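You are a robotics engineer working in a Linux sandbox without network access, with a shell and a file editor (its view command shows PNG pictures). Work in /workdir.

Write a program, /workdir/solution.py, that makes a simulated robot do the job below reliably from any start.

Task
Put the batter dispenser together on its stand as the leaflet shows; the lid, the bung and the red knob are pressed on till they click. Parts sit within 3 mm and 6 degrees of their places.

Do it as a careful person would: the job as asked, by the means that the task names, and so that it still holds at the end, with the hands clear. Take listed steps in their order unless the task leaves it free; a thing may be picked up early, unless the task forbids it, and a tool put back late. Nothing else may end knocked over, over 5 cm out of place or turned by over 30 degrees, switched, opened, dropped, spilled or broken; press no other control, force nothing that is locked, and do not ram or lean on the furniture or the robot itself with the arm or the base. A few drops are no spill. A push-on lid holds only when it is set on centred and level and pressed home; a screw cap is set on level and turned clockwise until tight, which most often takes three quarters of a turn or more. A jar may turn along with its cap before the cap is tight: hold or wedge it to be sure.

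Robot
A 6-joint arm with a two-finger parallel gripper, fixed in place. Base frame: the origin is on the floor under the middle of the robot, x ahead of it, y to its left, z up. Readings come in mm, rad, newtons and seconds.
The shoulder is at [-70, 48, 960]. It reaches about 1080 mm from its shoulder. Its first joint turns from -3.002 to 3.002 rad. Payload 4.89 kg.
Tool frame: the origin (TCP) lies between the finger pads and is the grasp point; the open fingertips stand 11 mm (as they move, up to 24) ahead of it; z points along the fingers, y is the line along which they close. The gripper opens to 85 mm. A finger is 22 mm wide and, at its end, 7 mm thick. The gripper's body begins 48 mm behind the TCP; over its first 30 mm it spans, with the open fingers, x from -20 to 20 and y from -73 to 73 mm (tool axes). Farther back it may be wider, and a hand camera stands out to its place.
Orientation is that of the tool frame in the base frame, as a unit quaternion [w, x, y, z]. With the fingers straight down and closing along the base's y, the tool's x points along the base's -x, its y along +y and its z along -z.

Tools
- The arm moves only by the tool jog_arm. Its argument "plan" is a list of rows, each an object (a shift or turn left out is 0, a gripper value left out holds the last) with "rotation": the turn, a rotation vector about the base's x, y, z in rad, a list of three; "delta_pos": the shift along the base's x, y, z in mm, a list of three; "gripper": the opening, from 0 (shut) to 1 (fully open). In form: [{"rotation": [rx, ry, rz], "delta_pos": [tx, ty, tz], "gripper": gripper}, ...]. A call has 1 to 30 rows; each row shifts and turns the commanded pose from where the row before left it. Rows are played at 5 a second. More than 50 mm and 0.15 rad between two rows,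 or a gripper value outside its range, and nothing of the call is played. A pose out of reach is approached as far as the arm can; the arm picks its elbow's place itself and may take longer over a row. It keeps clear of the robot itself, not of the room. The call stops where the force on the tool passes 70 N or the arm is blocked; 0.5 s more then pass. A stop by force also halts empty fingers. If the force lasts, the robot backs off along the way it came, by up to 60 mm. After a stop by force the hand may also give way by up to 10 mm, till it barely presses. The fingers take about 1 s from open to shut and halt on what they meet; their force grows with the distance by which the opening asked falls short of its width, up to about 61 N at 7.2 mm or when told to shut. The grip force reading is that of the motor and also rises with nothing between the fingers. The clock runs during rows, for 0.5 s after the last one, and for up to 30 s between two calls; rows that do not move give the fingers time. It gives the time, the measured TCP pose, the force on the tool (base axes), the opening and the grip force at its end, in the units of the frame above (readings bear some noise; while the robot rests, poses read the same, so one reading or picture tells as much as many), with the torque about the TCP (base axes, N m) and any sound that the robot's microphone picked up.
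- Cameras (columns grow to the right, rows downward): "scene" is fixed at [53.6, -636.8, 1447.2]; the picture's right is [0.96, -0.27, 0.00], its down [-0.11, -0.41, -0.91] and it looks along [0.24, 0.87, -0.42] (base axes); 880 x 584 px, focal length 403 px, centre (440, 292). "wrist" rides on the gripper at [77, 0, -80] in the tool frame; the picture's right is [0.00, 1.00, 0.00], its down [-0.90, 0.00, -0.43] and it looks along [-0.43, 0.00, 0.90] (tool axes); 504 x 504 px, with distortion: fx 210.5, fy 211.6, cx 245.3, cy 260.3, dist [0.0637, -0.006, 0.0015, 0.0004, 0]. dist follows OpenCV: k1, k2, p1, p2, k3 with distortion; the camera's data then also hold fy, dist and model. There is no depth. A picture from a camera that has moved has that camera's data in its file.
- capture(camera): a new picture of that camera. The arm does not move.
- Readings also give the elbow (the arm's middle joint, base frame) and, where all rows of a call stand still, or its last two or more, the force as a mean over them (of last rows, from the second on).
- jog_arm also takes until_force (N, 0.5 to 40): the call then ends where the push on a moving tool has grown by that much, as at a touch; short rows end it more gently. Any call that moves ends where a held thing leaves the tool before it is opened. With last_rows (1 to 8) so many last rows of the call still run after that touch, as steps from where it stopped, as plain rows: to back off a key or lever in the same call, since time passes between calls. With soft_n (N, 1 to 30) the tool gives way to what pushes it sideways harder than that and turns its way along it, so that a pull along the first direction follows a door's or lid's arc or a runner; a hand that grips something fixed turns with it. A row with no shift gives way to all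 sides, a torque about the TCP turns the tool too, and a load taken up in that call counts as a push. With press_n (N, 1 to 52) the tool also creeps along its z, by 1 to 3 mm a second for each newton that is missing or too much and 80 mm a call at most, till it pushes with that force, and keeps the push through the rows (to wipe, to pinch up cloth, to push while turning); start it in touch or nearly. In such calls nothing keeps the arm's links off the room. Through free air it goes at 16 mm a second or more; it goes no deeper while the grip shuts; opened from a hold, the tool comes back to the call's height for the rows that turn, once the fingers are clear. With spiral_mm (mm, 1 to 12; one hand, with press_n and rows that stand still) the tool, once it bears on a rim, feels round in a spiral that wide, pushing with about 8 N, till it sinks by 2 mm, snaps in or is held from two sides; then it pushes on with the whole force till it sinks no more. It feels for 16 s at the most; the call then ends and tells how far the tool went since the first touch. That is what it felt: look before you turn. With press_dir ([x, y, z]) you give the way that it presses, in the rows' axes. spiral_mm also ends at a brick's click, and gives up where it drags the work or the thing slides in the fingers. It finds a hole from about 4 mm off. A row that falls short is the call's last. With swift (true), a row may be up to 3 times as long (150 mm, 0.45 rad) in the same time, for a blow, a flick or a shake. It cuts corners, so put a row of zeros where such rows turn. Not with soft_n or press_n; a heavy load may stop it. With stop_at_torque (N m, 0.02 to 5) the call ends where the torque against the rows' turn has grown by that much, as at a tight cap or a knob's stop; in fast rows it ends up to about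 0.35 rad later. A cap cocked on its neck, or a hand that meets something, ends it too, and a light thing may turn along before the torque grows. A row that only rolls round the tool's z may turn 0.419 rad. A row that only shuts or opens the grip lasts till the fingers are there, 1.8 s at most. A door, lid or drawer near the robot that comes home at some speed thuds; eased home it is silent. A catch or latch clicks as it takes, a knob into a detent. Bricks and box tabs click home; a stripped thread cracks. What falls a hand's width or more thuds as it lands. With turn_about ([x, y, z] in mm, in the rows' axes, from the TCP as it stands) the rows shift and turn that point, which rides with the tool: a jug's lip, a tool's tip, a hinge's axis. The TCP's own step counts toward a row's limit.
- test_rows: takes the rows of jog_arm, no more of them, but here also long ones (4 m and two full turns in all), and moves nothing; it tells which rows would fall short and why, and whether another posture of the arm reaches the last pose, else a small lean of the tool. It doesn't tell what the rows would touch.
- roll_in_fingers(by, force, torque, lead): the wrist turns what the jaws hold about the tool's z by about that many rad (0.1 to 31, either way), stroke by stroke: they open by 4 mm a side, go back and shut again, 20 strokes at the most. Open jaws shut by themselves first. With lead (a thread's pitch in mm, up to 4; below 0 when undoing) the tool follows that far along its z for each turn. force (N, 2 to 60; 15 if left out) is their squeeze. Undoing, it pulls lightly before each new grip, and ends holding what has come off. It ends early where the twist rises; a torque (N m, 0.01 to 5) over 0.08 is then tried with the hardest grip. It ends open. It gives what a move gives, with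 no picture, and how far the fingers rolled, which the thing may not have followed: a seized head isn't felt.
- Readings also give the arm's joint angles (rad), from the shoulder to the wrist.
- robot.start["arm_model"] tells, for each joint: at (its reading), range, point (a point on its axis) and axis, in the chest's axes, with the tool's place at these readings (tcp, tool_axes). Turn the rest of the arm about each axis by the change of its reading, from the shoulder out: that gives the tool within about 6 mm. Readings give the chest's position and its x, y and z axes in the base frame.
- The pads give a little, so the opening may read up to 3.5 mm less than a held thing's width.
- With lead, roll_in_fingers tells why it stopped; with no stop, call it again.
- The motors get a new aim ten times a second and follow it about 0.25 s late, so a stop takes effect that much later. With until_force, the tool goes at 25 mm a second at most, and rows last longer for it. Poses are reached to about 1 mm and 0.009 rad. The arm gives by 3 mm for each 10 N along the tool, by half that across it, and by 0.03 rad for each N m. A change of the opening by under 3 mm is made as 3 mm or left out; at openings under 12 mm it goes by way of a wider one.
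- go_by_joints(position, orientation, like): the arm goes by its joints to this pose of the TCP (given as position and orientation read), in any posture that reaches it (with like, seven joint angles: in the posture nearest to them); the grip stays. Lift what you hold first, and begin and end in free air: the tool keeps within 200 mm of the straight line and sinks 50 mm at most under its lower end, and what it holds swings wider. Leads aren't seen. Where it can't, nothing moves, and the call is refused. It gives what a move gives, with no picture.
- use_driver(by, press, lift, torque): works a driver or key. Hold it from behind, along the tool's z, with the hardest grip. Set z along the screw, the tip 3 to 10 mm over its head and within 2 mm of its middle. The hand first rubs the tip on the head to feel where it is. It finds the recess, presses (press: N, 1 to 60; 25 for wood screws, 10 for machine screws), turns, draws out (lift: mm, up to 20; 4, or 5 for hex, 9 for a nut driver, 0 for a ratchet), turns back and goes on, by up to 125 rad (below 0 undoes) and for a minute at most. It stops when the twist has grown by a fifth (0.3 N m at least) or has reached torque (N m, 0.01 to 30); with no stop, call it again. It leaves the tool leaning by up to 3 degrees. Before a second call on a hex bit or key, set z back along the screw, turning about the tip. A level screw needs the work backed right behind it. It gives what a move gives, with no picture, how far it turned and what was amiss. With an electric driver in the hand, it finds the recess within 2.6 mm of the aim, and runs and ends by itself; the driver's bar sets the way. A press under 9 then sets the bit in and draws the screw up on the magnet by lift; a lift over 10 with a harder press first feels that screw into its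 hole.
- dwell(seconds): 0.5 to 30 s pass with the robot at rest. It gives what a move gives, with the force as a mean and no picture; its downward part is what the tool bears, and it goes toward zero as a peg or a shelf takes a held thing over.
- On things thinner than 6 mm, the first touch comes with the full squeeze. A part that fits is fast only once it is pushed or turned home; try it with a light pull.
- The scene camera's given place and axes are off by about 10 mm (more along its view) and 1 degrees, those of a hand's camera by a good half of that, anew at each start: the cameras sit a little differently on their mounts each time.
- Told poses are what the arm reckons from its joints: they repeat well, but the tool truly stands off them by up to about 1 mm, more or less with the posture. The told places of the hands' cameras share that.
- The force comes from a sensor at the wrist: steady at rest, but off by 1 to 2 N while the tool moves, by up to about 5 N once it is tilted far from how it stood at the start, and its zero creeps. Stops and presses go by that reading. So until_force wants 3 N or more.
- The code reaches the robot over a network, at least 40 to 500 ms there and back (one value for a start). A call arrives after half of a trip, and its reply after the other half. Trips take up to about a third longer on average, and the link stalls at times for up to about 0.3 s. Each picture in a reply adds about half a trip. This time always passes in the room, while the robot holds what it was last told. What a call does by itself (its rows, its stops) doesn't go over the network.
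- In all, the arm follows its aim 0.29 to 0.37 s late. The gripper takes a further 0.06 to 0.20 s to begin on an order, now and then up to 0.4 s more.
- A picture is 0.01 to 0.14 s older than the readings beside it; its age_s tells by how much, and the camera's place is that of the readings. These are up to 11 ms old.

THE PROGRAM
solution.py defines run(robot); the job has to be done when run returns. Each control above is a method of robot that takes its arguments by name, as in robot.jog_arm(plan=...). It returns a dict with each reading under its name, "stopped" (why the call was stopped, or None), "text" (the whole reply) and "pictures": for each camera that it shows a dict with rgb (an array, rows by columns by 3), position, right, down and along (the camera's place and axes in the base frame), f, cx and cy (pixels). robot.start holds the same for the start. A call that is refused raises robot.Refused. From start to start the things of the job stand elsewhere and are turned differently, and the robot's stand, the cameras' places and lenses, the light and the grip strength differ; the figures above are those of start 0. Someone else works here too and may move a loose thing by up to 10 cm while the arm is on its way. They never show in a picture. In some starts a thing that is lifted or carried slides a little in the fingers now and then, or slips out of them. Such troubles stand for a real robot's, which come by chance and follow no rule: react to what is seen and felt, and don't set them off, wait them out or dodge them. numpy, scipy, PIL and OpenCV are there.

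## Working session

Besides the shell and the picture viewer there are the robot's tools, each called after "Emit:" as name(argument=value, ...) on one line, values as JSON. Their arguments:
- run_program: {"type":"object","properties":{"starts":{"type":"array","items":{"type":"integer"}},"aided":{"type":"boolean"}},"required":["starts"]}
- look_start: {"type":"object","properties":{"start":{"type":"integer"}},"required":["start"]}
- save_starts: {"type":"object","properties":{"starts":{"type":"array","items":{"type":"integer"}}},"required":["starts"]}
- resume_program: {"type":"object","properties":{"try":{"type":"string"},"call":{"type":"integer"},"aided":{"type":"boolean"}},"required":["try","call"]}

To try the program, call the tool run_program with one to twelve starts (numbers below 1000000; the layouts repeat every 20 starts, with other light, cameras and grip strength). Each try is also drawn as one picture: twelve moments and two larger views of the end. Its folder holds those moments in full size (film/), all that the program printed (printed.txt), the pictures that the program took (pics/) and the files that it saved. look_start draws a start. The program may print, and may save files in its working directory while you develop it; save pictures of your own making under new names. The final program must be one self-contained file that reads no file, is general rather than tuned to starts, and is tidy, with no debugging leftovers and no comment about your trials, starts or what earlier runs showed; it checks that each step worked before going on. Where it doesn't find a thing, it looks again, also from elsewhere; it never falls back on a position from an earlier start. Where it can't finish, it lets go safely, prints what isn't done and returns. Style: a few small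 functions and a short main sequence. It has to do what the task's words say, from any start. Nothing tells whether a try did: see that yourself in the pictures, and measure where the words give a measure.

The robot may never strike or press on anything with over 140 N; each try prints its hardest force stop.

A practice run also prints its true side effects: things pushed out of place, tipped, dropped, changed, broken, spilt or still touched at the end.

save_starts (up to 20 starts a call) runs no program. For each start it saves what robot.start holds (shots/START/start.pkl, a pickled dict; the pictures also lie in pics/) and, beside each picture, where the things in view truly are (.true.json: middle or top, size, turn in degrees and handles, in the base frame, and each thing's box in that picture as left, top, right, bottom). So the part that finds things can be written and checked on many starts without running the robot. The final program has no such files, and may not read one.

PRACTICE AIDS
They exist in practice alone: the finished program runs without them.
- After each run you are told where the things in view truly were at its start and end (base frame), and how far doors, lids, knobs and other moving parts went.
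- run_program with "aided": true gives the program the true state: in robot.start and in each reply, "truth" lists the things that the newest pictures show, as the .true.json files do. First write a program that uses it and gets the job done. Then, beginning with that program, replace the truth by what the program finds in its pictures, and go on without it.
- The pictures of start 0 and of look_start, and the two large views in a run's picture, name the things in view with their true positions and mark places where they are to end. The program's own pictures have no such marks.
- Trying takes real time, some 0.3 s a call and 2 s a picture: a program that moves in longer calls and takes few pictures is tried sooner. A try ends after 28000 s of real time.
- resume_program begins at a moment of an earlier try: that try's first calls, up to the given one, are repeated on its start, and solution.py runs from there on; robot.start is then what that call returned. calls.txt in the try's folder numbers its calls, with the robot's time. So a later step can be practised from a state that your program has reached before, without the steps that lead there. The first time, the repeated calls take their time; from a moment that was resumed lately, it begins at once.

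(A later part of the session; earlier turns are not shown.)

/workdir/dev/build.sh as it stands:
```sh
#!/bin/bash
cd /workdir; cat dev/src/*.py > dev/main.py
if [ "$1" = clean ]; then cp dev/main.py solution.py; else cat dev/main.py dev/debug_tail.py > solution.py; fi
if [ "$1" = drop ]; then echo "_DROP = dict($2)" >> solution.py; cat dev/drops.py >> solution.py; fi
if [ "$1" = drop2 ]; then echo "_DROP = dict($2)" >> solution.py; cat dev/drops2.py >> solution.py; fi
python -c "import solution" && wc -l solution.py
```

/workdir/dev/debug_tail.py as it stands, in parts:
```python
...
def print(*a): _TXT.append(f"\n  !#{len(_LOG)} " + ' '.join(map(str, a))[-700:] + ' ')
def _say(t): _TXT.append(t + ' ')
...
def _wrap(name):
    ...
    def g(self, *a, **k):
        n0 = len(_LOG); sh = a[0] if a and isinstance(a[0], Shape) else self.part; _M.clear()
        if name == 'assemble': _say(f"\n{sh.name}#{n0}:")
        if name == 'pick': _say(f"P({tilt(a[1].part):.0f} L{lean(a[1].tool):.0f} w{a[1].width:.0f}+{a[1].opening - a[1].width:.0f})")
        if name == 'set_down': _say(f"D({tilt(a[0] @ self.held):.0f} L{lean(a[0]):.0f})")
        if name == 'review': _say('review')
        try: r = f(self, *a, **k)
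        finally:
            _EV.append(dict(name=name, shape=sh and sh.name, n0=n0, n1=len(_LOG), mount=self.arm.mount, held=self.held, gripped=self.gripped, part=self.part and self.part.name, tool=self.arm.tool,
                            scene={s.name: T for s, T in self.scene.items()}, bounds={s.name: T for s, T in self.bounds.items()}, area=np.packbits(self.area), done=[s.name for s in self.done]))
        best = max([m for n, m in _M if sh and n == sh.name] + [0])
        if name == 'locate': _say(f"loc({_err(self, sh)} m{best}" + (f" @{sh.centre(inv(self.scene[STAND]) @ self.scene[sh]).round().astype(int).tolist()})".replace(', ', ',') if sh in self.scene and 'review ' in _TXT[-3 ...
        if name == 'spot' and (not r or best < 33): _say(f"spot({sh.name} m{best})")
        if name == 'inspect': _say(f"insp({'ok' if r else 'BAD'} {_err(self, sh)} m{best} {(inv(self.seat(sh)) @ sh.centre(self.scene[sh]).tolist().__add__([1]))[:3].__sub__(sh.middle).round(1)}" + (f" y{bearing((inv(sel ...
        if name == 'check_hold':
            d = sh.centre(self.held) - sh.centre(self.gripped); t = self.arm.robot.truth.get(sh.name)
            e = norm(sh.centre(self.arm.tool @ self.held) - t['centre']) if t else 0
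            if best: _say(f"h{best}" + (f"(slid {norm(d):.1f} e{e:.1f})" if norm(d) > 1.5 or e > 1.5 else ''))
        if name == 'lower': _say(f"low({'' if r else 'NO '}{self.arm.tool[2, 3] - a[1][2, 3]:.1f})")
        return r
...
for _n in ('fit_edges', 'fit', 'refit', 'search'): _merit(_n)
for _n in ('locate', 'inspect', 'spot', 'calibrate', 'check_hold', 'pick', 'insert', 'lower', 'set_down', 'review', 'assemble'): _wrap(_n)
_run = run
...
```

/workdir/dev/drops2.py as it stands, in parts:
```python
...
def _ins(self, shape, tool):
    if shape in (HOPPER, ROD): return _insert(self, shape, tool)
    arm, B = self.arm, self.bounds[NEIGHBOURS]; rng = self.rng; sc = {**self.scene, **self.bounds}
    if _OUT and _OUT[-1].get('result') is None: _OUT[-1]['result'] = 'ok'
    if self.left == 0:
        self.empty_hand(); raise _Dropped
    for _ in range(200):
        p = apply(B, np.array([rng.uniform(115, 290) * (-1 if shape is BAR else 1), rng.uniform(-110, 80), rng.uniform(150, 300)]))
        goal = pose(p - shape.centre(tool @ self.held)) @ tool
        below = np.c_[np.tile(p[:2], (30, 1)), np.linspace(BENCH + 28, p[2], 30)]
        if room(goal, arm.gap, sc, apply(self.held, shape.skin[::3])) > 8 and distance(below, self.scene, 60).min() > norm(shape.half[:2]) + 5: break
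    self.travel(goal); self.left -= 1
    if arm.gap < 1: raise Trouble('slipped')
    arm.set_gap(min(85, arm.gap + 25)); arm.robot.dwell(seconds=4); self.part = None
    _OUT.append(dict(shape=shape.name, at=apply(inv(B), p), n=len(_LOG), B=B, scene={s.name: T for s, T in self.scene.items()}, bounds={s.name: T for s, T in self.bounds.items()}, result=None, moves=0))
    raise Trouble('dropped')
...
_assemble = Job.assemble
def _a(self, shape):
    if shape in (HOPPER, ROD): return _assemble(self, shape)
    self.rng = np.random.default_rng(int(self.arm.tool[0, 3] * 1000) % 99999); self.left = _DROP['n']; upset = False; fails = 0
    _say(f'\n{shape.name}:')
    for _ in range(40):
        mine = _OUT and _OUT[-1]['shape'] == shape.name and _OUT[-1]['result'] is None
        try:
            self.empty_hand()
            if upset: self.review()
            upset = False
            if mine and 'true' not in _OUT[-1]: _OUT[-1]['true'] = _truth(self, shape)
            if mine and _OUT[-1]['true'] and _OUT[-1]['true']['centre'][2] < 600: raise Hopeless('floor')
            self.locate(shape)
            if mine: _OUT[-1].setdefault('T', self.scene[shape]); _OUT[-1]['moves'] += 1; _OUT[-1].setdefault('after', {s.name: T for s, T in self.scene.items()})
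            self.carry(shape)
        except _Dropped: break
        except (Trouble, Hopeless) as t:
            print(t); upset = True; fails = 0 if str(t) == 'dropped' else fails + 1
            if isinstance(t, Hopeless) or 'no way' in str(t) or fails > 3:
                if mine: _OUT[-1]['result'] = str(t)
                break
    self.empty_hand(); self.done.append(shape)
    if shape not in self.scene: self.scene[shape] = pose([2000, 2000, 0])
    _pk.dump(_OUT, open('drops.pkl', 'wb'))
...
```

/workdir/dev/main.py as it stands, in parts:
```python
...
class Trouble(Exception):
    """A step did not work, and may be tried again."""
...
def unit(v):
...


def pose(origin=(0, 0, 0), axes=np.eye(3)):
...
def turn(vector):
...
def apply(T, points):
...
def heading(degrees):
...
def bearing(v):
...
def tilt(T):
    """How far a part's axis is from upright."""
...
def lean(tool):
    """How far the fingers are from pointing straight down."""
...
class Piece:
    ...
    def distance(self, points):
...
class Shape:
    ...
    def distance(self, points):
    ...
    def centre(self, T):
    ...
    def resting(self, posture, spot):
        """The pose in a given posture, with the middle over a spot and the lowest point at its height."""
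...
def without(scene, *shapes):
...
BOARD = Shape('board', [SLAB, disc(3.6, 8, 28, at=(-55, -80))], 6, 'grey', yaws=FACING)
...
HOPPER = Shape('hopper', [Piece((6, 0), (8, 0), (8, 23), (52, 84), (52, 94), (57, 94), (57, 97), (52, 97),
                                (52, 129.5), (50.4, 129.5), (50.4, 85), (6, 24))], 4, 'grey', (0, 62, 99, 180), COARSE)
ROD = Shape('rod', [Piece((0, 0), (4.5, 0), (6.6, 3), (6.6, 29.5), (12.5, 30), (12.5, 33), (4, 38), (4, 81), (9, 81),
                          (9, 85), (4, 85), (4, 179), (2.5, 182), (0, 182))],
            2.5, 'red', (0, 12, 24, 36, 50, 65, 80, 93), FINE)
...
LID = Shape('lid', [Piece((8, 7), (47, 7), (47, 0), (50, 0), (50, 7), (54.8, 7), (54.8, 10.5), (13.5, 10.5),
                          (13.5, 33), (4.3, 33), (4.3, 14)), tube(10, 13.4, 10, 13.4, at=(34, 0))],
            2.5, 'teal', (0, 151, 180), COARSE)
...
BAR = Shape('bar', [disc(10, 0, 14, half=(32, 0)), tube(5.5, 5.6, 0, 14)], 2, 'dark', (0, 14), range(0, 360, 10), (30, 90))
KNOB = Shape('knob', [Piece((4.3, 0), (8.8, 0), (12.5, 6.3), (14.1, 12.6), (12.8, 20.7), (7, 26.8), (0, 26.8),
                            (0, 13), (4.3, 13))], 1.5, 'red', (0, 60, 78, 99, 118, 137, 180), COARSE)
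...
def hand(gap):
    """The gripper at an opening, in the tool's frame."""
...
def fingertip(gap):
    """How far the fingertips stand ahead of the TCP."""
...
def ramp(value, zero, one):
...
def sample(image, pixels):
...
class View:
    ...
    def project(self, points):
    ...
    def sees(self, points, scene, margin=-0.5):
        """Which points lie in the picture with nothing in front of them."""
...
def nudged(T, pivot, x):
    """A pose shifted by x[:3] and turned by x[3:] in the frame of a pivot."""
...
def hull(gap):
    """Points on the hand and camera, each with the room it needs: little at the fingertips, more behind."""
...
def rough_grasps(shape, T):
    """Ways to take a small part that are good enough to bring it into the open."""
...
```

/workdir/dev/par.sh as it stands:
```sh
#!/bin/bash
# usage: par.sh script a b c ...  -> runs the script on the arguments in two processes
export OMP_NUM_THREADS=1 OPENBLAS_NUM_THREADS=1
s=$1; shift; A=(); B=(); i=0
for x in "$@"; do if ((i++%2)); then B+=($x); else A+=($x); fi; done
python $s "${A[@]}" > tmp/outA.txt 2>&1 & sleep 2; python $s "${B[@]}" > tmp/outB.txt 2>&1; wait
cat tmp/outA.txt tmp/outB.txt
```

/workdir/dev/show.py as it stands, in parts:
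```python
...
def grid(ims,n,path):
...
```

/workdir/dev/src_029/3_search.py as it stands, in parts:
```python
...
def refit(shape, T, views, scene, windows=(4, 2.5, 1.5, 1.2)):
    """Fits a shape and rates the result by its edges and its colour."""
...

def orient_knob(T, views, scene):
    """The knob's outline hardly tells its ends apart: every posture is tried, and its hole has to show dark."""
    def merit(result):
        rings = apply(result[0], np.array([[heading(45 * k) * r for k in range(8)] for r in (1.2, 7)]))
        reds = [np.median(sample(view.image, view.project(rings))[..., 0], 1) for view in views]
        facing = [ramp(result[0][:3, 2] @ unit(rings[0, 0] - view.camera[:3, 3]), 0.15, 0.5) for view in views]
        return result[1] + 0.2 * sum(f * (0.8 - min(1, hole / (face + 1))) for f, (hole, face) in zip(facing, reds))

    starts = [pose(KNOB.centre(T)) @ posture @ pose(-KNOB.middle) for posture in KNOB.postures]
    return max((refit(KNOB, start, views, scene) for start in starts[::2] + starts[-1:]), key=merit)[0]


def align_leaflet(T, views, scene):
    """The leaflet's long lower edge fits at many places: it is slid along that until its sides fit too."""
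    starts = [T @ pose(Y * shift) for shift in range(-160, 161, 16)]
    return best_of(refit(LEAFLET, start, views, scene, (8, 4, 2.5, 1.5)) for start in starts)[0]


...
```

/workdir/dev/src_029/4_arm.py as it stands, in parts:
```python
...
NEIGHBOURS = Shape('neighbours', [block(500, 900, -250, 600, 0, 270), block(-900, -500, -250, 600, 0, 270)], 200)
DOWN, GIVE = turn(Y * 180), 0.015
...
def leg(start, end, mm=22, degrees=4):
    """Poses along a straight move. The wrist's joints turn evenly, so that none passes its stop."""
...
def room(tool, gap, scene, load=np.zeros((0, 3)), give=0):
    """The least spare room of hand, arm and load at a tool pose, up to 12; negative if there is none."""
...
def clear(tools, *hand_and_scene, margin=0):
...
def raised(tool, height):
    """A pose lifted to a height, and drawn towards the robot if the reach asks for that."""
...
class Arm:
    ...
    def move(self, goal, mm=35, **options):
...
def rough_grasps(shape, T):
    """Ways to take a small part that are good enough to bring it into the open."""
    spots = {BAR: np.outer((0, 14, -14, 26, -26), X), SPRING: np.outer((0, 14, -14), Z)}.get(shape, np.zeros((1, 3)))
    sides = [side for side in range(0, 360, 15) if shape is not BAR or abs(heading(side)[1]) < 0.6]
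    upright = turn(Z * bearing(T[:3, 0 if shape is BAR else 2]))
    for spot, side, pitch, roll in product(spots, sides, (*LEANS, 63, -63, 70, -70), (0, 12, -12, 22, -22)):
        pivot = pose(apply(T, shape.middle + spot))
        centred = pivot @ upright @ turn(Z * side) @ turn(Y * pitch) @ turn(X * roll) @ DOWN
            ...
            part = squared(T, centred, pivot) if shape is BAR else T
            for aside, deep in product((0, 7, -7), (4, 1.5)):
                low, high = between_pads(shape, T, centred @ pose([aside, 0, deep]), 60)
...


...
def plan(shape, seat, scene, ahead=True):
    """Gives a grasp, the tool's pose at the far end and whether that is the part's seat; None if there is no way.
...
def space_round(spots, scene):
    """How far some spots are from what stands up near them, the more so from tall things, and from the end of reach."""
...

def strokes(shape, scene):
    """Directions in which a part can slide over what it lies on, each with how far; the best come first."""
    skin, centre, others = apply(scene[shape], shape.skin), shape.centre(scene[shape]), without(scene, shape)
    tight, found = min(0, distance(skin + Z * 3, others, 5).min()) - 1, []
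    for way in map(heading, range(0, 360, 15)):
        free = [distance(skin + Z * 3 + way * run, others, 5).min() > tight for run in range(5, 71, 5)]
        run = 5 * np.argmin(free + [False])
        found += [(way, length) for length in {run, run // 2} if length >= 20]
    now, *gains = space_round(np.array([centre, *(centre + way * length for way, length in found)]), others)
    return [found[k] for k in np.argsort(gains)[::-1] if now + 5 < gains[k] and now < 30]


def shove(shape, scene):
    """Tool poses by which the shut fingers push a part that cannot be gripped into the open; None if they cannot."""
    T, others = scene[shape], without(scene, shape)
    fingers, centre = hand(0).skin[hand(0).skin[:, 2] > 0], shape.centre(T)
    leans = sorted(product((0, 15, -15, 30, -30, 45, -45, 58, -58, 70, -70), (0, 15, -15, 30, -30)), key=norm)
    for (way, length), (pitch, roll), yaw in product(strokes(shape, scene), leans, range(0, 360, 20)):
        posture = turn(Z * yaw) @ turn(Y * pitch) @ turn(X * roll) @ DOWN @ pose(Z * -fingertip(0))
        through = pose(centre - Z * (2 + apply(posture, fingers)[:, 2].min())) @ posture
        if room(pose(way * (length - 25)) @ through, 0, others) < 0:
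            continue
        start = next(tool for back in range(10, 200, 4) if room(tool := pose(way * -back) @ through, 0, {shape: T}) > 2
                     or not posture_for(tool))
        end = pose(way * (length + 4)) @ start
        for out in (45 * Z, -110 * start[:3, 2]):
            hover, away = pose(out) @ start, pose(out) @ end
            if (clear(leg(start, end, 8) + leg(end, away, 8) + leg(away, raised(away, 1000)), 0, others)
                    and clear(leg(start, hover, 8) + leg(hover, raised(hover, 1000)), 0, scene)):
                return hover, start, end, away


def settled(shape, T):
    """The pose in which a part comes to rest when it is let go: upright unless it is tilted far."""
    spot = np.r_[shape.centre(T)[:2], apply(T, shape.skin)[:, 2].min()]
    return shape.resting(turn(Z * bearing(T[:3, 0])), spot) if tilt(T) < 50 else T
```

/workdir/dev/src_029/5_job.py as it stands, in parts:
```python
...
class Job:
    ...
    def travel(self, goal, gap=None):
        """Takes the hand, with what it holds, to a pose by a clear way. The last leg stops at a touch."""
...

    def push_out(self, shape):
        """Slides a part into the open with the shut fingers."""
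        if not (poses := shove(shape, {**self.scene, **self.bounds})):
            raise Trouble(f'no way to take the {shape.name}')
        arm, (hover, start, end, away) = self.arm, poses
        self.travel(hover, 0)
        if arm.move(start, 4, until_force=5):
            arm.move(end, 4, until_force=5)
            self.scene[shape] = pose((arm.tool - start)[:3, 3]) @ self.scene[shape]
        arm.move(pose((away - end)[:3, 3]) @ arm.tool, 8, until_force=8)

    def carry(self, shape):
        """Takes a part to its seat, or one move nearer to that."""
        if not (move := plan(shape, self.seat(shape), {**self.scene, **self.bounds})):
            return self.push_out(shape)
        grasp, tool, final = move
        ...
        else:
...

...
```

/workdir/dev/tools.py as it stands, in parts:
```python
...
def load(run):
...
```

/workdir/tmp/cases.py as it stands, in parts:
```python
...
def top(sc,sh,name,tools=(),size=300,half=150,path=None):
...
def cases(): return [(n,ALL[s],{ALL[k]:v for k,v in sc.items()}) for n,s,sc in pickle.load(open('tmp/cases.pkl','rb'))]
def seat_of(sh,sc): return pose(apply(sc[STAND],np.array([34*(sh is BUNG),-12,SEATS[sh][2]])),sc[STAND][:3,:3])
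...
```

```bash
cd /workdir; python - <<'E'
s=open('dev/src/3_search.py').read()
a=s.index("def orient_knob"); b=s.index("def align_leaflet")
s=s[:a]+'''def orient_knob(T, views, scene):
    """The knob's outline hardly tells its ends apart: every posture is tried, and its hole has to show dark."""
    def merit(T, total):
        rings = apply(T, np.array([[heading(45 * k) * r for k in range(8)] for r in (1.2, 3, 7)]))
        for view in views:
            facing = ramp(T[:3, 2] @ unit(T[:3, 3] - view.camera[:3, 3]), 0.15, 0.5)
            if facing and view.sees(T[None, :3, 3], without(scene, KNOB))[0]:
                red = sample(view.image, view.project(rings))[..., 0]
                total += 0.3 * facing * (0.9 - min(1, np.percentile(red[:2], 25) / (np.median(red[2]) + 1)))
        return total

    starts = [pose(KNOB.centre(T)) @ posture @ pose(-KNOB.middle) for posture in KNOB.postures]
    return max((refit(KNOB, start, views, scene) for start in starts), key=lambda result: merit(*result))[0]


'''+s[b:]
open('dev/src/3_search.py','w').write(s)
s=open('dev/debug_tail.py').read()
s=s.replace("        if name == 'review': _say('review')","        if name == 'review': _say('review')\n        if name == 'push_out': _say('PUSH')")
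s=s.replace("'set_down', 'review', 'assemble'","'set_down', 'review', 'push_out', 'assemble'")
open('dev/debug_tail.py','w').write(s)
s=open('dev/drops2.py').read()
s=s.replace("rng.uniform(115, 290) * (-1 if shape is BAR else 1), rng.uniform(-110, 80), rng.uniform(150, 300)]","rng.uniform(*_DROP.get('x', (115, 290))) * (-1 if shape is BAR else 1), rng.uniform(-110, 80), rng.uniform(*_DROP.get('z', (150, 300)))]")
s=s.replace("if shape in (HOPPER, ROD): return _assemble(self, shape)","if shape in (HOPPER, ROD): return _assemble(self, shape)\n    if shape is LID: return self.done.append(shape)")
open('dev/drops2.py','w').write(s)
E
sed -n '/def _a/,$p' dev/drops2.py | tail -4; cat tmp/dr.py
```

```text
    _pk.dump(_OUT, open('drops.pkl', 'wb'))
Job.assemble = _a
Job.seems_in = lambda self, shape, f=Job.seems_in: shape in (HOPPER, ROD) and f(self, shape)
Job.seat = lambda self, shape, f=Job.seat: f(self, shape) if shape in (HOPPER, ROD, SPRING, LID) else pose(Z * (SEATS[shape][2] - SEATS[LID][2])) @ f(self, LID)
import sys;sys.path.insert(0,'dev');sys.path.insert(0,'tmp')
from tools import *
rows={}
for f in sorted(glob.glob(f'runs/{sys.argv[1]}*/drops.pkl')):
    for d in pickle.load(open(f,'rb')):
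        t=d.get('true');B=d['B']
        if not t: continue
        c=apply(inv(B),np.array(t['centre']));sh=ALL[d['shape']];sc={ALL[k]:v for k,v in d['scene'].items()}
        ring=apply(B,d['at']*[1,1,0])+np.array([heading(a)*(norm(sh.half[:2])*.72+1) for a in range(0,360,30)])
        fl=floor(ring,sc);surf='edge' if np.ptp(fl) else 'board' if fl[0] else 'wood'
        res=d['result'] or '?'
        rows.setdefault(d['shape'],[]).append(f"{surf[0]}{norm((c-d['at'])[:2]):.0f}/t{t['tilt']}"+('' if res=='ok' else f"[{f[14:17]} {res.replace('the '+sh.name,'')[:12]} {c.round().astype(int).tolist()} from {d['at'].round().astype(int).tolist()}]".replace(', ',',')))
for k,v in rows.items(): print(k,len(v),' '.join(v),'\n')
```

```bash
cd /workdir; dev/build.sh drop2 "n=4,x=(50,190),z=(90,260)"
```

```text
1432 solution.py
```

Emit:
run_program(starts=[212,213,214,215,216,217], aided=true)

```text
start 212: the program ran to its end; ended at 2337 s after 902 calls; force stops 0; side effects: dispenser knob on the floor; picture: runs/030_start212/film.png
truly, at the start (base frame, mm): dispenser stand middle [489.0, 679.0, 815.0], turned -47.0 degrees; batter hopper middle [333.0, 814.0, 814.0], turned -46.0 degrees; valve rod middle [282.0, 688.0, 834.0], turned -46.0 degrees; valve spring middle [480.0, 464.0, 764.0], turned 124.0 degrees; lifting bar middle [224.0, 658.0, 748.0], turned 163.0 degrees; hopper lid middle [617.0, 530.0, 759.0], turned -25.0 degrees; filler bung middle [642.0, 397.0, 755.0], turned -116.0 degrees; red rod knob middle [541.0, 357.0, 756.0], turned 65.0 degrees
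truly, at the end (base frame, mm): dispenser stand middle [489.0, 679.0, 815.0], turned -47.0 degrees; batter hopper middle [479.0, 672.0, 866.0], turned -51.0 degrees; valve rod middle [480.0, 672.0, 893.0], turned 38.0 degrees; valve spring middle [180.0, 758.0, 764.0], turned 84.0 degrees; lifting bar middle [429.0, 808.0, 753.0], turned 115.0 degrees; hopper lid middle [617.0, 530.0, 759.0], turned -25.0 degrees; filler bung middle [809.0, 701.0, 749.0], turned 62.0 degrees; wooden crank knob middle [955.0, 262.0, 753.0], turned -45.0 degrees; beater jar middle [1047.0, 205.0, 791.0], turned -45.0 degrees
!#902 The dispenser is put together.

start 213: the program ran to its end; ended at 4245 s after 1466 calls; force stops 0; side effects: none; picture: runs/030_start213/film.png
truly, at the start (base frame, mm): dispenser stand middle [499.0, 621.0, 815.0], turned -46.0 degrees; batter hopper middle [348.0, 782.0, 814.0], turned -41.0 degrees; valve rod middle [307.0, 652.0, 834.0], turned -41.0 degrees; valve spring middle [538.0, 465.0, 764.0], turned -54.0 degrees; lifting bar middle [249.0, 683.0, 750.0], turned 14.0 degrees; hopper lid middle [725.0, 442.0, 759.0], turned -51.0 degrees; filler bung middle [579.0, 386.0, 755.0], turned -49.0 degrees; red rod knob middle [714.0, 277.0, 749.0], turned -178.0 degrees; grey prep board middle [641.0, 441.0, 749.0], turned -43.0 degrees
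truly, at the end (base frame, mm): dispenser stand middle [499.0, 621.0, 815.0], turned -46.0 degrees; batter hopper middle [491.0, 613.0, 866.0], turned -51.0 degrees; valve rod middle [491.0, 613.0, 893.0], turned -125.0 degrees; valve spring middle [660.0, 356.0, 764.0], turned 47.0 degrees; lifting bar middle [201.0, 712.0, 750.0], turned 82.0 degrees; hopper lid middle [725.0, 442.0, 759.0], turned -51.0 degrees; filler bung middle [613.0, 467.0, 755.0], turned 63.0 degrees; red rod knob middle [646.0, 533.0, 756.0], turned 30.0 degrees; grey prep board middle [642.0, 441.0, 749.0], turned -43.0 degrees; leaflet middle [658.0, 827.0, 868.0], turned -41.0 degrees
!#1466 The dispenser is put together.

start 214: the program ran to its end; ended at 2333 s after 921 calls; force stops 0; side effects: none; picture: runs/030_start214/film.png
truly, at the start (base frame, mm): dispenser stand middle [528.0, 435.0, 815.0], turned -51.0 degrees; batter hopper middle [392.0, 612.0, 814.0], turned -45.0 degrees; valve rod middle [343.0, 484.0, 834.0], turned -45.0 degrees; valve spring middle [678.0, 167.0, 764.0], turned -106.0 degrees; lifting bar middle [414.0, 489.0, 750.0], turned 60.0 degrees; hopper lid middle [798.0, 246.0, 759.0], turned -97.0 degrees; filler bung middle [559.0, 246.0, 755.0], turned 111.0 degrees; red rod knob middle [559.0, 288.0, 748.0], turned 155.0 degrees; grey prep board middle [706.0, 247.0, 749.0], turned -48.0 degrees
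truly, at the end (base frame, mm): dispenser stand middle [528.0, 435.0, 815.0], turned -51.0 degrees; batter hopper middle [519.0, 427.0, 866.0], turned -149.0 degrees; valve rod middle [519.0, 426.0, 894.0], turned -111.0 degrees; valve spring middle [672.0, 136.0, 764.0], turned 145.0 degrees; lifting bar middle [412.0, 629.0, 753.0], turned -154.0 degrees; hopper lid middle [797.0, 247.0, 759.0], turned -96.0 degrees; filler bung middle [683.0, 319.0, 755.0], turned -3.0 degrees; red rod knob middle [557.0, 287.0, 748.0], turned 155.0 degrees; grey prep board middle [361.0, 573.0, 789.0], turned -45.0 degrees; leaflet middle [707.0, 662.0, 868.0], turned -37.0 degrees
ion.py", line 887, in shove
    start = next(tool for back in range(10, 200, 4) if room(tool := pose(way * -back) @ through, 0, {shape: T}) > 2
                 or not posture_for(tool))
StopIteration

start 215: the program ran to its end; ended at 2573 s after 942 calls; force stops 0; side effects: dispenser spring on the floor; picture: runs/030_start215/film.png
truly, at the start (base frame, mm): dispenser stand middle [506.0, 629.0, 815.0], turned -50.0 degrees; batter hopper middle [328.0, 797.0, 814.0], turned -33.0 degrees; valve rod middle [306.0, 663.0, 834.0], turned -33.0 degrees; valve spring middle [596.0, 318.0, 764.0], turned -32.0 degrees; lifting bar middle [196.0, 696.0, 750.0], turned 57.0 degrees; hopper lid middle [665.0, 493.0, 759.0], turned 126.0 degrees; filler bung middle [744.0, 391.0, 755.0], turned -177.0 degrees; red rod knob middle [479.0, 311.0, 749.0], turned 116.0 degrees; grey prep board middle [644.0, 429.0, 749.0], turned -44.0 degrees
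truly, at the end (base frame, mm): dispenser stand middle [506.0, 629.0, 815.0], turned -50.0 degrees; batter hopper middle [497.0, 622.0, 866.0], turned -74.0 degrees; valve rod middle [497.0, 622.0, 893.0], turned -123.0 degrees; lifting bar middle [463.0, 739.0, 742.0], turned 3.0 degrees; hopper lid middle [665.0, 493.0, 759.0], turned 126.0 degrees; filler bung middle [625.0, 308.0, 755.0], turned 176.0 degrees; red rod knob middle [688.0, 373.0, 756.0], turned 159.0 degrees; grey prep board middle [643.0, 429.0, 749.0], turned -44.0 degrees; beater whisk middle [1022.0, 371.0, 819.0], turned -45.0 degrees
!#942 The dispenser is put together.

start 216: the program ran to its end; ended at 3372 s after 1136 calls; force stops 0; side effects: none; picture: runs/030_start216/film.png
truly, at the start (base frame, mm): dispenser stand middle [513.0, 558.0, 815.0], turned -46.0 degrees; batter hopper middle [344.0, 692.0, 814.0], turned -48.0 degrees; valve rod middle [288.0, 567.0, 834.0], turned -48.0 degrees; valve spring middle [505.0, 321.0, 764.0], turned -99.0 degrees; lifting bar middle [234.0, 640.0, 750.0], turned 22.0 degrees; hopper lid middle [665.0, 454.0, 759.0], turned -79.0 degrees; filler bung middle [671.0, 230.0, 748.0], turned -169.0 degrees; red rod knob middle [573.0, 339.0, 756.0], turned -36.0 degrees
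truly, at the end (base frame, mm): dispenser stand middle [513.0, 558.0, 815.0], turned -46.0 degrees; batter hopper middle [504.0, 550.0, 866.0], turned 75.0 degrees; valve rod middle [504.0, 550.0, 893.0], turned -60.0 degrees; valve spring middle [700.0, 318.0, 764.0], turned -14.0 degrees; lifting bar middle [315.0, 571.0, 753.0], turned -47.0 degrees; hopper lid middle [665.0, 453.0, 759.0], turned -79.0 degrees; filler bung middle [622.0, 240.0, 755.0], turned 123.0 degrees; red rod knob middle [189.0, 641.0, 756.0], turned 179.0 degrees; grey prep board middle [311.0, 656.0, 789.0], turned -48.0 degrees
!#1136 The dispenser is put together.

start 217: the program ran to its end; ended at 2500 s after 946 calls; force stops 0; side effects: dispenser spring on the floor; dispenser knob on the floor; picture: runs/030_start217/film.png
truly, at the start (base frame, mm): dispenser stand middle [405.0, 569.0, 815.0], turned -41.0 degrees; batter hopper middle [274.0, 754.0, 814.0], turned -46.0 degrees; valve rod middle [222.0, 628.0, 834.0], turned -46.0 degrees; valve spring middle [394.0, 380.0, 764.0], turned -45.0 degrees; lifting bar middle [101.0, 680.0, 750.0], turned -18.0 degrees; hopper lid middle [535.0, 473.0, 759.0], turned 50.0 degrees; filler bung middle [650.0, 320.0, 747.0], turned 41.0 degrees; red rod knob middle [373.0, 305.0, 749.0], turned 111.0 degrees; grey prep board middle [537.0, 396.0, 749.0], turned -45.0 degrees; grey prep board middle [242.0, 715.0, 789.0], turned -46.0 degrees
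truly, at the end (base frame, mm): dispenser stand middle [405.0, 570.0, 815.0], turned -40.0 degrees; batter hopper middle [397.0, 561.0, 866.0], turned -114.0 degrees; valve rod middle [397.0, 561.0, 893.0], turned 88.0 degrees; lifting bar middle [264.0, 760.0, 750.0], turned 130.0 degrees; hopper lid middle [535.0, 473.0, 759.0], turned 50.0 degrees; filler bung middle [516.0, 276.0, 755.0], turned 132.0 degrees; beater whisk middle [916.0, 335.0, 819.0], turned -45.0 degrees; whisk rack middle [940.0, 311.0, 800.0], turned -45.0 degrees; beater whisk middle [964.0, 287.0, 819.0], turned -45.0 degrees; grey prep board middle [538.0, 396.0, 749.0], turned -45.0 degrees; wooden crank knob middle [884.0, 191.0, 753.0], turned -45.0 degrees; beater jar middle [976.0, 134.0, 791.0], turned -45.0 degrees
!#946 The dispenser is put together.
```

```bash
cd /workdir; ls runs | tail -8; python tmp/dr.py 030; grep -h "PUSH" runs/030*/dbg.txt | cut -c1-420
```

```text
029_start210
029_start211
030_start212
030_start213
030_start214
030_start215
030_start216
030_start217
spring 20 e38/t90 e119/t90 w90/t90 w106/t90 b39/t103 b40/t79 b5/t0 w102/t90 w57/t90 w99/t90 w47/t79 b1/t180 w14/t77 w316/t90[215 floor [136,-413,-728] from [120,-97,235]] w23/t74 b1/t0 w16/t90 w105/t90 e41/t89 w414/t90[217 floor [-97,-471,-727] from [75,-95,210]] 

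bung 23 w4/t0 w213/t111 w245/t53[212  was not fou [207,246,13] from [117,18,194]] e116/t111 w30/t111 w27/t111 w188/t111 w26/t53 e144/t111 w24/t111 w94/t111 w31/t111 w155/t53 w47/t111 w208/t53 w114/t111 w70/t53 w1/t0 w124/t111 w25/t111 w52/t111 w122/t111 w150/t111 

bar 9 b30/t90[212 no way to ta [-133,46,17] from [-146,20,226]] e26/t7 e28/t172 e14/t180 e117/t90[215 no way to ta [-68,12,24] from [-58,-105,223]] b20/t90[216 no way to ta [-157,-121,17] from [-155,-101,169]] e9/t6 e8/t45 b52/t180[217 no way to ta [-236,26,15] from [-184,19,144]] 

knob 13 w4/t0 w310/t180[212 floor [263,209,-722] from [118,-65,158]] w256/t0 w169/t78 w85/t0 w2/t0 w47/t163 w44/t180 w287/t0 w18/t138 w164/t99 w12/t0 w768/t99[217 floor [-470,-637,-721] from [82,-102,213]] 

  !#803 dropped review loc(t90/90 e1.5 m63 @[-134,45,18]) PUSH 
  !#894 dropped review loc(t90/90 e1.3 m74 @[-224,34,18]) PUSH 
  !#581 dropped review loc(t90/90 e1.4 m71 @[-68,4,24]) PUSH loc(t99/99 e0.9 m59 @[-88,11,20]) PUSH loc(t0/180 e1.4 m69) PUSH 
  !#670 dropped review loc(t90/90 e1.0 m65 @[-145,-135,17]) PUSH 
  !#792 dropped review loc(t0/180 e0.4 m70 @[-231,52,15]) PUSH 
```

```bash
cd /workdir; cat > tmp/cases2.py <<'E'
from cases import *
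C=pickle.load(open('tmp/cases.pkl','rb'))[:10]
for r in (212,214,215,216,217):
    st,LOG,EV=load(f'030_start{r}');e=[e for e in EV if e['name']=='push_out'][-1];C.append((f"{r}{e['shape']}",e['shape'],{**e['scene'],**e['bounds']}))
pickle.dump(C,open('tmp/cases.pkl','wb'))
grid([top(sc,sh,f'{i} {n} t{tilt(sc[sh]):.0f}',half=130) for i,(n,sh,sc) in enumerate(cases()) if sh is BAR],5,'tmp/o.png')
E
PYTHONPATH_SAVE=$PYTHONPATH; python tmp/cases2.py
```

```text
(no output)
```

View /workdir/tmp/o.png

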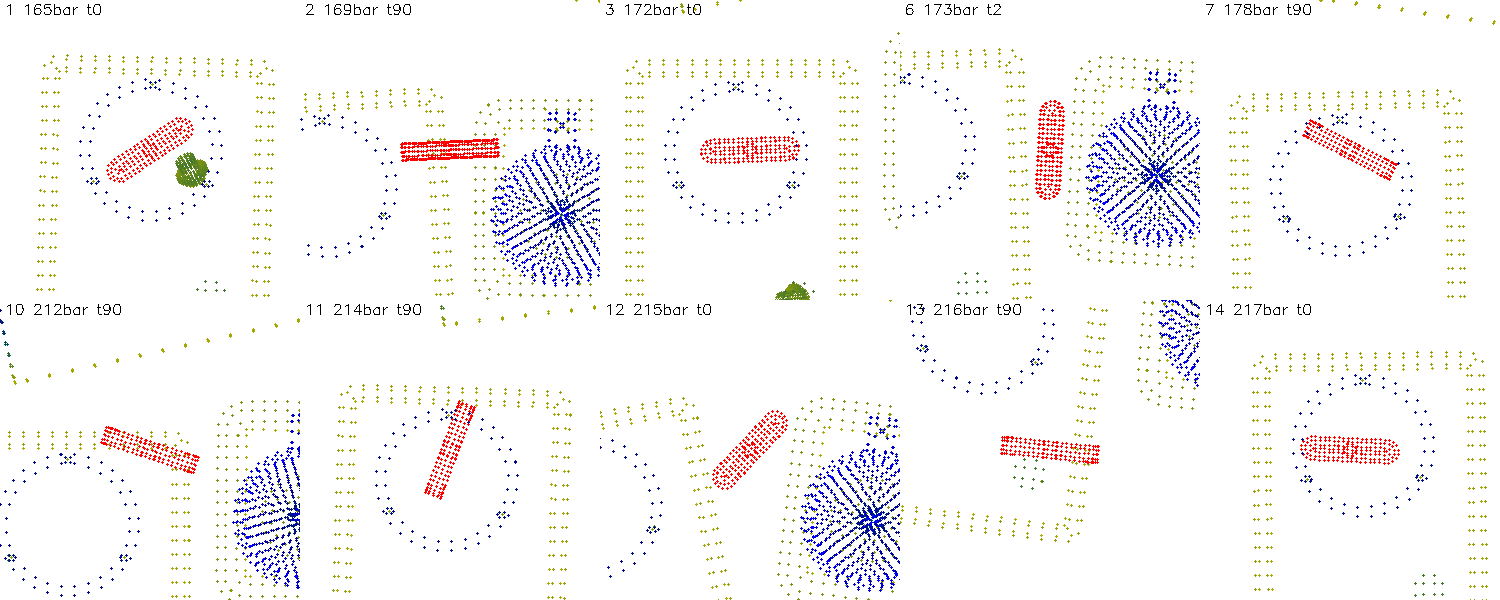

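```bash
cd /workdir; python - <<'E'
s=open('dev/src/4_arm.py').read()
a=s.index("def strokes"); b=s.index("def settled")
s=s[:a]+'''def strokes(shape, scene):
    """Ways to slide a part towards more room, the best first: (point to touch, direction, length).

    A small part is pushed at its middle. The bar is drawn by a point on its top, and the rest of it trails.
    """
    T, others, found = scene[shape], without(scene, shape), []
    skin, centre = apply(T, shape.skin), shape.centre(T)
    for along in (0, 30, -30) if shape is BAR else (0,):
        point = centre + T[:3, 0] * along
        lead = skin[norm(skin - point, axis=1) < (16 if shape is BAR else 99)] + Z * 3
        point[2] = lead[:, 2].max() - 3 if shape is BAR else point[2] - 2
        tight = min(0, distance(lead, others, 5).min()) - 1
        for way in map(heading, range(0, 360, 15)):
            run = 5 * np.argmin([distance(lead + way * run, others, 5).min() > tight for run in range(5, 76, 5)] + [False])
            found += [(point, way, length) for length in {run, run // 2} if length >= 20 and way @ (point - centre) >= -3]
    now, *then = space_round(np.array([centre, *(point + way * length for point, way, length in found)]), others)
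    return [found[k] for k in np.argsort(then)[::-1] if now + 5 < then[k] and now < 40]


def slide(shape, scene):
    """Tool poses by which the shut fingers slide a part that cannot be gripped into the open; None if they cannot."""
    alone, others, fingers = {shape: scene[shape]}, without(scene, shape), hand(0).skin[hand(0).skin[:, 2] > 0]
    leans = sorted(product((0, 15, -15, 30, -30, 45, -45, 58, -58, 70, -70), (0, 15, -15, 30, -30)), key=norm)
    postures = [turn(Z * yaw) @ turn(Y * pitch) @ turn(X * roll) @ DOWN for pitch, roll in leans for yaw in range(0, 360, 15)]
    for (point, way, length), posture in product(strokes(shape, scene), postures):
        tips = apply(posture, fingers)
        touch = pose(point - tips[tips[:, 2] < tips[:, 2].min() + 1.5].mean(0)) @ posture
        if room(touch, 0, others) < 0:
            continue
        starts = (pose((Z if shape is BAR else -way) * back) @ touch for back in range(4, 60, 2))
        if (start := next((tool for tool in starts if room(tool, 0, alone) > 2), None)) is None:
            continue
        end = pose(way * (length + 4)) @ (touch if shape is BAR else start)
        for out in (45 * Z, -110 * start[:3, 2]):
            hover, away = pose(out) @ start, pose(out) @ end
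            if (clear(leg(start, end, 8) + leg(end, away, 8) + leg(away, raised(away, 1000)), 0, others)
                    and clear(leg(start, hover, 8) + leg(hover, raised(hover, 1000)), 0, scene)):
                return hover, start, way * (length + 4), out


'''+s[b:]
open('dev/src/4_arm.py','w').write(s)
s=open('dev/src/5_job.py').read()
a=s.index("    def push_out"); b=s.index("    def carry")
s=s[:a]+'''    def push_out(self, shape):
        """Slides a part into the open with the shut fingers."""
        if not (stroke := slide(shape, {**self.scene, **self.bounds})):
            raise Trouble(f'no way to take the {shape.name}')
        arm, (hover, start, shift, out) = self.arm, stroke
        self.travel(hover, 0)
        if arm.move(start, 4, until_force=5):
            if shape is BAR:
                arm.move(pose(Z * -10) @ start, 1, until_force=3.5)
            arm.move(pose(shift) @ arm.tool, 4, until_force=8)
            self.scene[shape] = pose((arm.tool - start)[:3, 3] * [1, 1, 0]) @ self.scene[shape]
        arm.move(pose(out) @ arm.tool, 8, until_force=8)

'''+s[b:]
open('dev/src/5_job.py','w').write(s)
E
cat > tmp/a.py <<'E'
from cases import *
C=cases()
for i in map(int,sys.argv[1:]):
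    n,sh,sc=C[i];out=[];t0=time.time()
    for k in range(5):
        m=plan(sh,seat_of(sh,sc),sc)
        if m:
            out.append(f"P{tilt(m[0].part):.0f}L{lean(m[0].tool):.0f}>{tilt(m[1]@m[0].held):.0f}L{lean(m[1]):.0f}")
            if m[2]: out.append('seat');break
            sc={**sc,sh:settled(sh,m[1]@m[0].held)};continue
        p=slide(sh,sc)
        if not p: out.append(f'NONE({len(strokes(sh,sc))})');break
        d=p[2];out.append(f"slide{(sc[NEIGHBOURS][:3,:3].T@d)[:2].round()}L{lean(p[1]):.0f}")
        T=sc[sh]
        if sh is BAR:
            tip=apply(p[1],Z*fingertip(0));c=sh.centre(T);al=np.clip((tip-c)@T[:3,0],-30,30);q=c+T[:3,0]*al
            for _ in range(20):
                q=q+d/20;ax=T[:3,0]*np.sign(al);c=sh.centre(T)
                if abs(al)>15:
                    piv=c-ax*20;ang=(bearing(q-piv)-bearing(ax)+180)%360-180
                    T=nudged(T,pose(piv),np.r_[0,0,0,0,0,ang])
                T=pose((q-sh.centre(T)-T[:3,0]*al)*[1,1,0])@T
        else: T=pose(d-unit(d)*4)@T
        sc={**sc,sh:T}
    print(i,n,*out,f'{time.time()-t0:.0f}s',flush=True)
E
timeout 570 dev/par.sh tmp/a.py 1 2 3 6 7 10 11 12 13 14
```

```text
1 165bar NONE(0) 20s
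3 172bar NONE(1) 13s
7 178bar NONE(20) 50s
11 214bar NONE(21) 68s
13 216bar slide[ 35. -71.]L0 NONE(0) 163s
2 169bar slide[19. 77.]L15 slide[-35. -21.]L0 NONE(0) 193s
6 173bar slide[ -3. -79.]L30 slide[ -3. -79.]L0 P2L24>0L24 seat 28s
10 212bar NONE(40) 73s
12 215bar slide[-25. -14.]L15 slide[ 19. -77.]L21 slide[ 19. -77.]L0 P12L12>0L2 P0L0>0L0 seat 38s
14 217bar NONE(3) 19s
```

```bash
cd /workdir; sed -i 's/for run in range(5, 76, 5)\] + \[False\])/for run in range(5, 151, 5)] + [False])/; s/for length in {run, run \/\/ 2} if length >= 20 and way/for length in {run, run * 2 \/\/ 3, run \/\/ 3} if length >= 20 and way/' dev/src/4_arm.py
cat > tmp/b.py <<'E'
from cases import *
n,sh,sc0=cases()[int(sys.argv[1])];B=sc0[NEIGHBOURS]
for x,y,z in ((-110,-190,0),(-230,-80,8),(230,-40,8)):
  for yaw in (0,45,90,135):
    sc={**sc0,BAR:BAR.resting(B@turn(Z*yaw)@turn(X*90)@pose()*np.r_[1,1,1,0][None]+np.diag([0,0,0,1]),apply(B,np.array([x,y,z])))};out=[];t0=time.time()
    for k in range(4):
        m=plan(sh,seat_of(sh,sc),sc)
        if not m: out.append('NONE');break
        out.append(f"P{tilt(m[0].part):.0f}L{lean(m[0].tool):.0f}>{tilt(m[1]@m[0].held):.0f}L{lean(m[1]):.0f}")
        if m[2]: out.append('seat');break
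        sc={**sc,sh:settled(sh,m[1]@m[0].held)}
    print(n,x,y,yaw,*out,f'{time.time()-t0:.0f}s',flush=True)
E
timeout 550 dev/par.sh tmp/b.py 13 10
```

```text
(no output)
```

```bash
cd /workdir; pkill -f tmp/b.py; cat tmp/outA.txt tmp/outB.txt
```

```text
216bar -110 -190 0 NONE 75s
216bar -110 -190 45 NONE 77s
216bar -110 -190 90 NONE 77s
216bar -110 -190 135 NONE 79s
216bar -230 -80 0 NONE 85s
216bar -230 -80 45 NONE 79s
212bar -110 -190 0 NONE 77s
212bar -110 -190 45 NONE 79s
212bar -110 -190 90 NONE 80s
212bar -110 -190 135 NONE 81s
212bar -230 -80 0 NONE 119s
212bar -230 -80 45 NONE 106s
```

```bash
cd /workdir; grep -h "loc(t9[0-9]/[0-9]* [^)]*) P([0-9]* L[0-9]* w1[45]" runs/02[5-8]*/dbg.txt | cut -c1-250 | head -5; cat > tmp/b.py <<'E'
from cases import *
n,sh,sc0=cases()[13];B=sc0[NEIGHBOURS]
T=BAR.resting(pose(axes=(B@turn(Z*45)@turn(X*90))[:3,:3]),apply(B,np.array([-110,-190,0])));sc={**sc0,BAR:T}
t0=time.time();G=[g for g in rough_grasps(BAR,T) if g.width<16.5];print(len(G),time.time()-t0)
bz=sc[BOARD][2,3]+8
for step in (0,30,38,48,-30,-38,-48,-55,55):
    goal=BAR.resting(turn(X*step),np.array([0,0,bz+.5]))
    R=[]
    for g in G:
        tool=goal@inv(g.held)
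        if lean(tool)<75: R.append((apply(tool,hull(round(g.width+14))[0])[:,2].min()-bz,apply(tool,hull(round(g.width+6))[0])[:,2].min()-bz,apply(tool,hull(round(g.width))[0])[:,2].min()-bz,lean(g.tool),lean(tool),*apply(inv(g.part)@g.tool,Z*fingertip(g.width))))
    R=np.array(sorted(R,reverse=True));print(step,len(R),R[:2].round(1).tolist())
E
timeout 300 python tmp/b.py
```

```text
  !#915 dropped review loc(t89/90 e1.2 m68 @[-123,5,18]) P(90 L0 w19+9) h32 D(89 L1) h62(slid 0.9 e1.8) loc(t90/90 e0.7 m78) P(90 L0 w14+14) h60(slid 2.4 e3.4) D(48 L42) h69(slid 1.1 e1.8) loc(t1/180 e0.7 m77) P(1 L1 w20+14) h56 <thud> 
  !#1013 dropped review loc(t91/91 e1.3 m62 @[-110,62,15]) P(90 L16 w14+14) h48(slid 0.6 e1.5) D(48 L47) h58(slid 1.1 e2.1) loc(t0/0 e0.7 m75) P(0 L0 w20+14) h57 <thud> 
  !#828 dropped review loc(t90/90 e0.7 m64 @[-282,-16,18]) P(90 L8 w14+14) h77(slid 4.2 e3.5) D(48 L43) h82(slid 2.6 e1.9) loc(t90/90 e0.5 m73) P(90 L0 w14+14) h72(slid 1.5 e1.6) D(48 L42) h62 loc(t0/0 e0.7 m70) P(0 L0 w20+14) h61 
  !#989 dropped review loc(t90/90 e0.6 m61 @[-97,45,22]) P(90 L0 w14+14) 
  !#1026 the fingers missed the bar review loc(t91/90 e0.8 m60 @[-97,44,22]) P(90 L0 w14+14) 
1392 2.7688703536987305
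0 0 []
30 1140 [[-9.1, -6.1, -5.6, 8.0, 60.3, 18.9, -0.5, 7.0], [-9.1, -6.1, -5.6, 8.0, 60.3, 18.9, -0.5, 7.0]]
38 1260 [[-5.7, -2.9, -0.6, 8.0, 52.4, 33.1, -0.5, 7.0], [-5.7, -2.9, -0.6, 8.0, 52.4, 21.1, -0.5, 7.0]]
48 1260 [[-2.1, 0.3, 2.1, 0.0, 42.0, 33.0, -1.5, 7.0], [-2.1, 0.3, 2.1, 0.0, 42.0, 26.0, -1.5, 7.0]]
-30 0 []
-38 0 []
-48 0 []
-55 0 []
55 1392 [[-0.0, 1.9, 3.4, 0.0, 35.0, 33.0, -1.5, 7.0], [-0.0, 1.9, 3.4, 0.0, 35.0, 26.0, -1.5, 7.0]]
```

```bash
cd /workdir; python - <<'E'
s=open('dev/src/4_arm.py').read()
s=s.replace("""    upright = turn(Z * bearing(T[:3, 0 if shape is BAR else 2]))
""","""    upright = turn(Z * bearing(T[:3, 0 if shape is BAR else 2]))
    depths = (4, 1.5, -3) if shape is BAR and tilt(T) > 50 else (4, 1.5)
""")
s=s.replace("product((0, 7, -7), (4, 1.5)):","product((0, 7, -7), depths):")
open('dev/src/4_arm.py','w').write(s)
E
timeout 1500 dev/par.sh tmp/a.py 1 2 3 13 7 10 11 14 12 6 0 4 8 5
```

```text
1 165bar slide[-34. -98.]L63 P0L8>0L8 seat 60s
3 172bar NONE(8) 27s
7 178bar NONE(38) 85s
11 214bar NONE(61) 144s
12 215bar slide[  37. -150.]L33 P0L0>0L0 seat 15s
0 165bung slide[-13.  27.]L59 P52L56>52L56 P52L24>0L28 P0L0>0L0 seat 76s
8 150spring slide[-30.  -2.]L33 P90L12>90L12 P90L36>0L54 P0L8>0L8 seat 69s
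2 169bar P78L12>90L0 P90L8>48L42 P0L0>0L0 seat 21s
13 216bar P90L0>48L42 P0L0>0L0 seat 4s
10 212bar NONE(52) 101s
14 217bar NONE(22) 54s
6 173bar slide[  -5. -154.]L30 P2L24>0L24 seat 12s
4 172knob NONE(0) 15s
5 173lid NONE(0) 3s
```

```bash
cd /workdir; cat > tmp/b.py <<'E'
from cases import *
for i in map(int,sys.argv[1:]):
    n,sh,sc=cases()[i];B=sc[NEIGHBOURS];others=without(sc,sh);T=sc[sh];fingers=hand(0).skin[hand(0).skin[:,2]>0];R=[]
    for al in (0,30,-30):
        p=sh.centre(T)+T[:3,0]*al;p[2]=apply(T,sh.skin)[:,2].max()
        for pitch,roll,yaw in product((45,52,58,64,70,76,-45,-58,-64,-70,-76),(0,15,-15,30,-30),range(0,360,15)):
            P=turn(Z*yaw)@turn(Y*pitch)@turn(X*roll)@DOWN;tips=apply(P,fingers)
            t=pose(p-tips[tips[:,2]<tips[:,2].min()+1.5].mean(0))@P
            r=room(t,0,others)
            if r>0: R.append((round(r,1),al,pitch,roll,round(bearing(B[:3,:3].T@-t[:3,2])),clear(leg(t,h:=pose(-110*t[:3,2])@t,8)+leg(h,raised(h,1000)),0,others)))
    print(n,len(R),sorted(R,reverse=True)[:5]);print('  strokes',sorted({(round((p-sh.centre(T))@T[:3,0]),round(bearing(B[:3,:3].T@w)),int(l)) for p,w,l in strokes(sh,sc)})[:24],flush=True)
E
timeout 500 dev/par.sh tmp/b.py 14 3 7 11 | sed 's/np.float64//g'
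```

```text
217bar 14 [((10.9), -30, 64, 0, 47, False), ((9.9), -30, 64, -15, 49, False), ((8.9), -30, 64, 15, 46, False), ((5.9), -30, 58, -30, 51, False), ((4.2), -30, 64, 0, -103, True)]
  strokes [(-30, -88, 150), (-30, -73, 100), (-30, -58, 100), (-30, -58, 150), (-30, 32, 100), (-30, 32, 150), (-30, 47, 100), (-30, 47, 150), (0, -178, 100), (0, -118, 100), (0, -118, 150), (0, -103, 150), (0, -88, 100), (0, -88, 150), (0, -73, 150), (0, -43, 150), (0, 17, 145), (0, 32, 150), (0, 47, 150), (30, -163, 100), (30, -148, 100), (30, -148, 150)]
178bar 1 [((1.0), 30, 52, 0, 30, False)]
  strokes [(-30, -150, 100), (-30, -150, 150), (-30, -135, 100), (-30, -135, 150), (0, -165, 100), (0, -165, 150), (0, -150, 150), (0, -135, 23), (0, -135, 46), (0, -120, 50), (0, -120, 150), (0, -105, 50), (0, -105, 150), (0, -90, 50), (0, -90, 150), (0, -75, 45), (0, -75, 135), (0, -60, 20), (0, -60, 40), (0, -30, 96), (0, -15, 90), (0, 0, 90), (0, 15, 100), (0, 15, 150)]
172bar 1 [((2.6), 0, 64, 0, -104, True)]
  strokes [(0, -134, 150), (0, -104, 100), (0, -104, 150), (0, -89, 150), (0, -74, 105), (30, -104, 100), (30, -89, 100), (30, -89, 150)]
214bar 13 [((4.9), 0, 64, 30, 26, True), ((4.4), 0, 70, 0, 28, False), ((4.4), 0, 64, 15, 27, True), ((4.2), 0, 70, -15, 29, False), ((3.3), 0, 70, 15, 27, False)]
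  strokes [(-30, -17, 90), (-30, -2, 90), (-30, -2, 135), (-30, 13, 50), (-30, 13, 100), (-30, 13, 150), (-30, 28, 50), (-30, 28, 100), (-30, 28, 150), (-30, 43, 43), (-30, 43, 86), (-30, 43, 130), (-30, 58, 66), (-30, 58, 100), (-30, 73, 53), (-30, 73, 80), (0, -167, 100), (0, -167, 150), (0, -152, 150), (0, -137, 20), (0, -122, 150), (0, -107, 150), (0, -92, 150), (0, -77, 140)]
```

```bash
cd /workdir; python - <<'E'
s=open('dev/src/4_arm.py').read()
s=s.replace("product((0, 15, -15, 30, -30, 45, -45, 58, -58, 70, -70), (0, 15, -15, 30, -30))","product((0, 15, -15, 30, -30, 45, -45, 56, -56, 64, 70), (0, 15, -15, 30, -30))")
s=s.replace("way @ (point - centre) >= -3]","way @ (point - centre) > -12]")
open('dev/src/4_arm.py','w').write(s)
E
timeout 570 dev/par.sh tmp/a.py 3 14 11 1 8 0
```

```text
3 172bar NONE(10) 28s
11 214bar NONE(65) 146s
8 150spring slide[-57.  -4.]L56 P90L12>90L12 P90L36>0L54 P0L8>0L8 seat 27s
14 217bar slide[ -34. -150.]L64 P0L0>0L0 seat 20s
1 165bar slide[-34. -98.]L61 P0L8>0L8 seat 54s
0 165bung slide[-13.  27.]L61 P52L56>52L56 P52L24>0L28 P0L0>0L0 seat 72s
```

```bash
cd /workdir; sed -i "s/    if shape is LID: return self.done.append(shape)/    if shape.name not in _DROP.get('only', 'spring bung bar knob'): return self.done.append(shape)/" dev/drops2.py; dev/build.sh drop2 "n=4,x=(60,210),z=(90,220),only='bar'"
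```

```text
1443 solution.py
```

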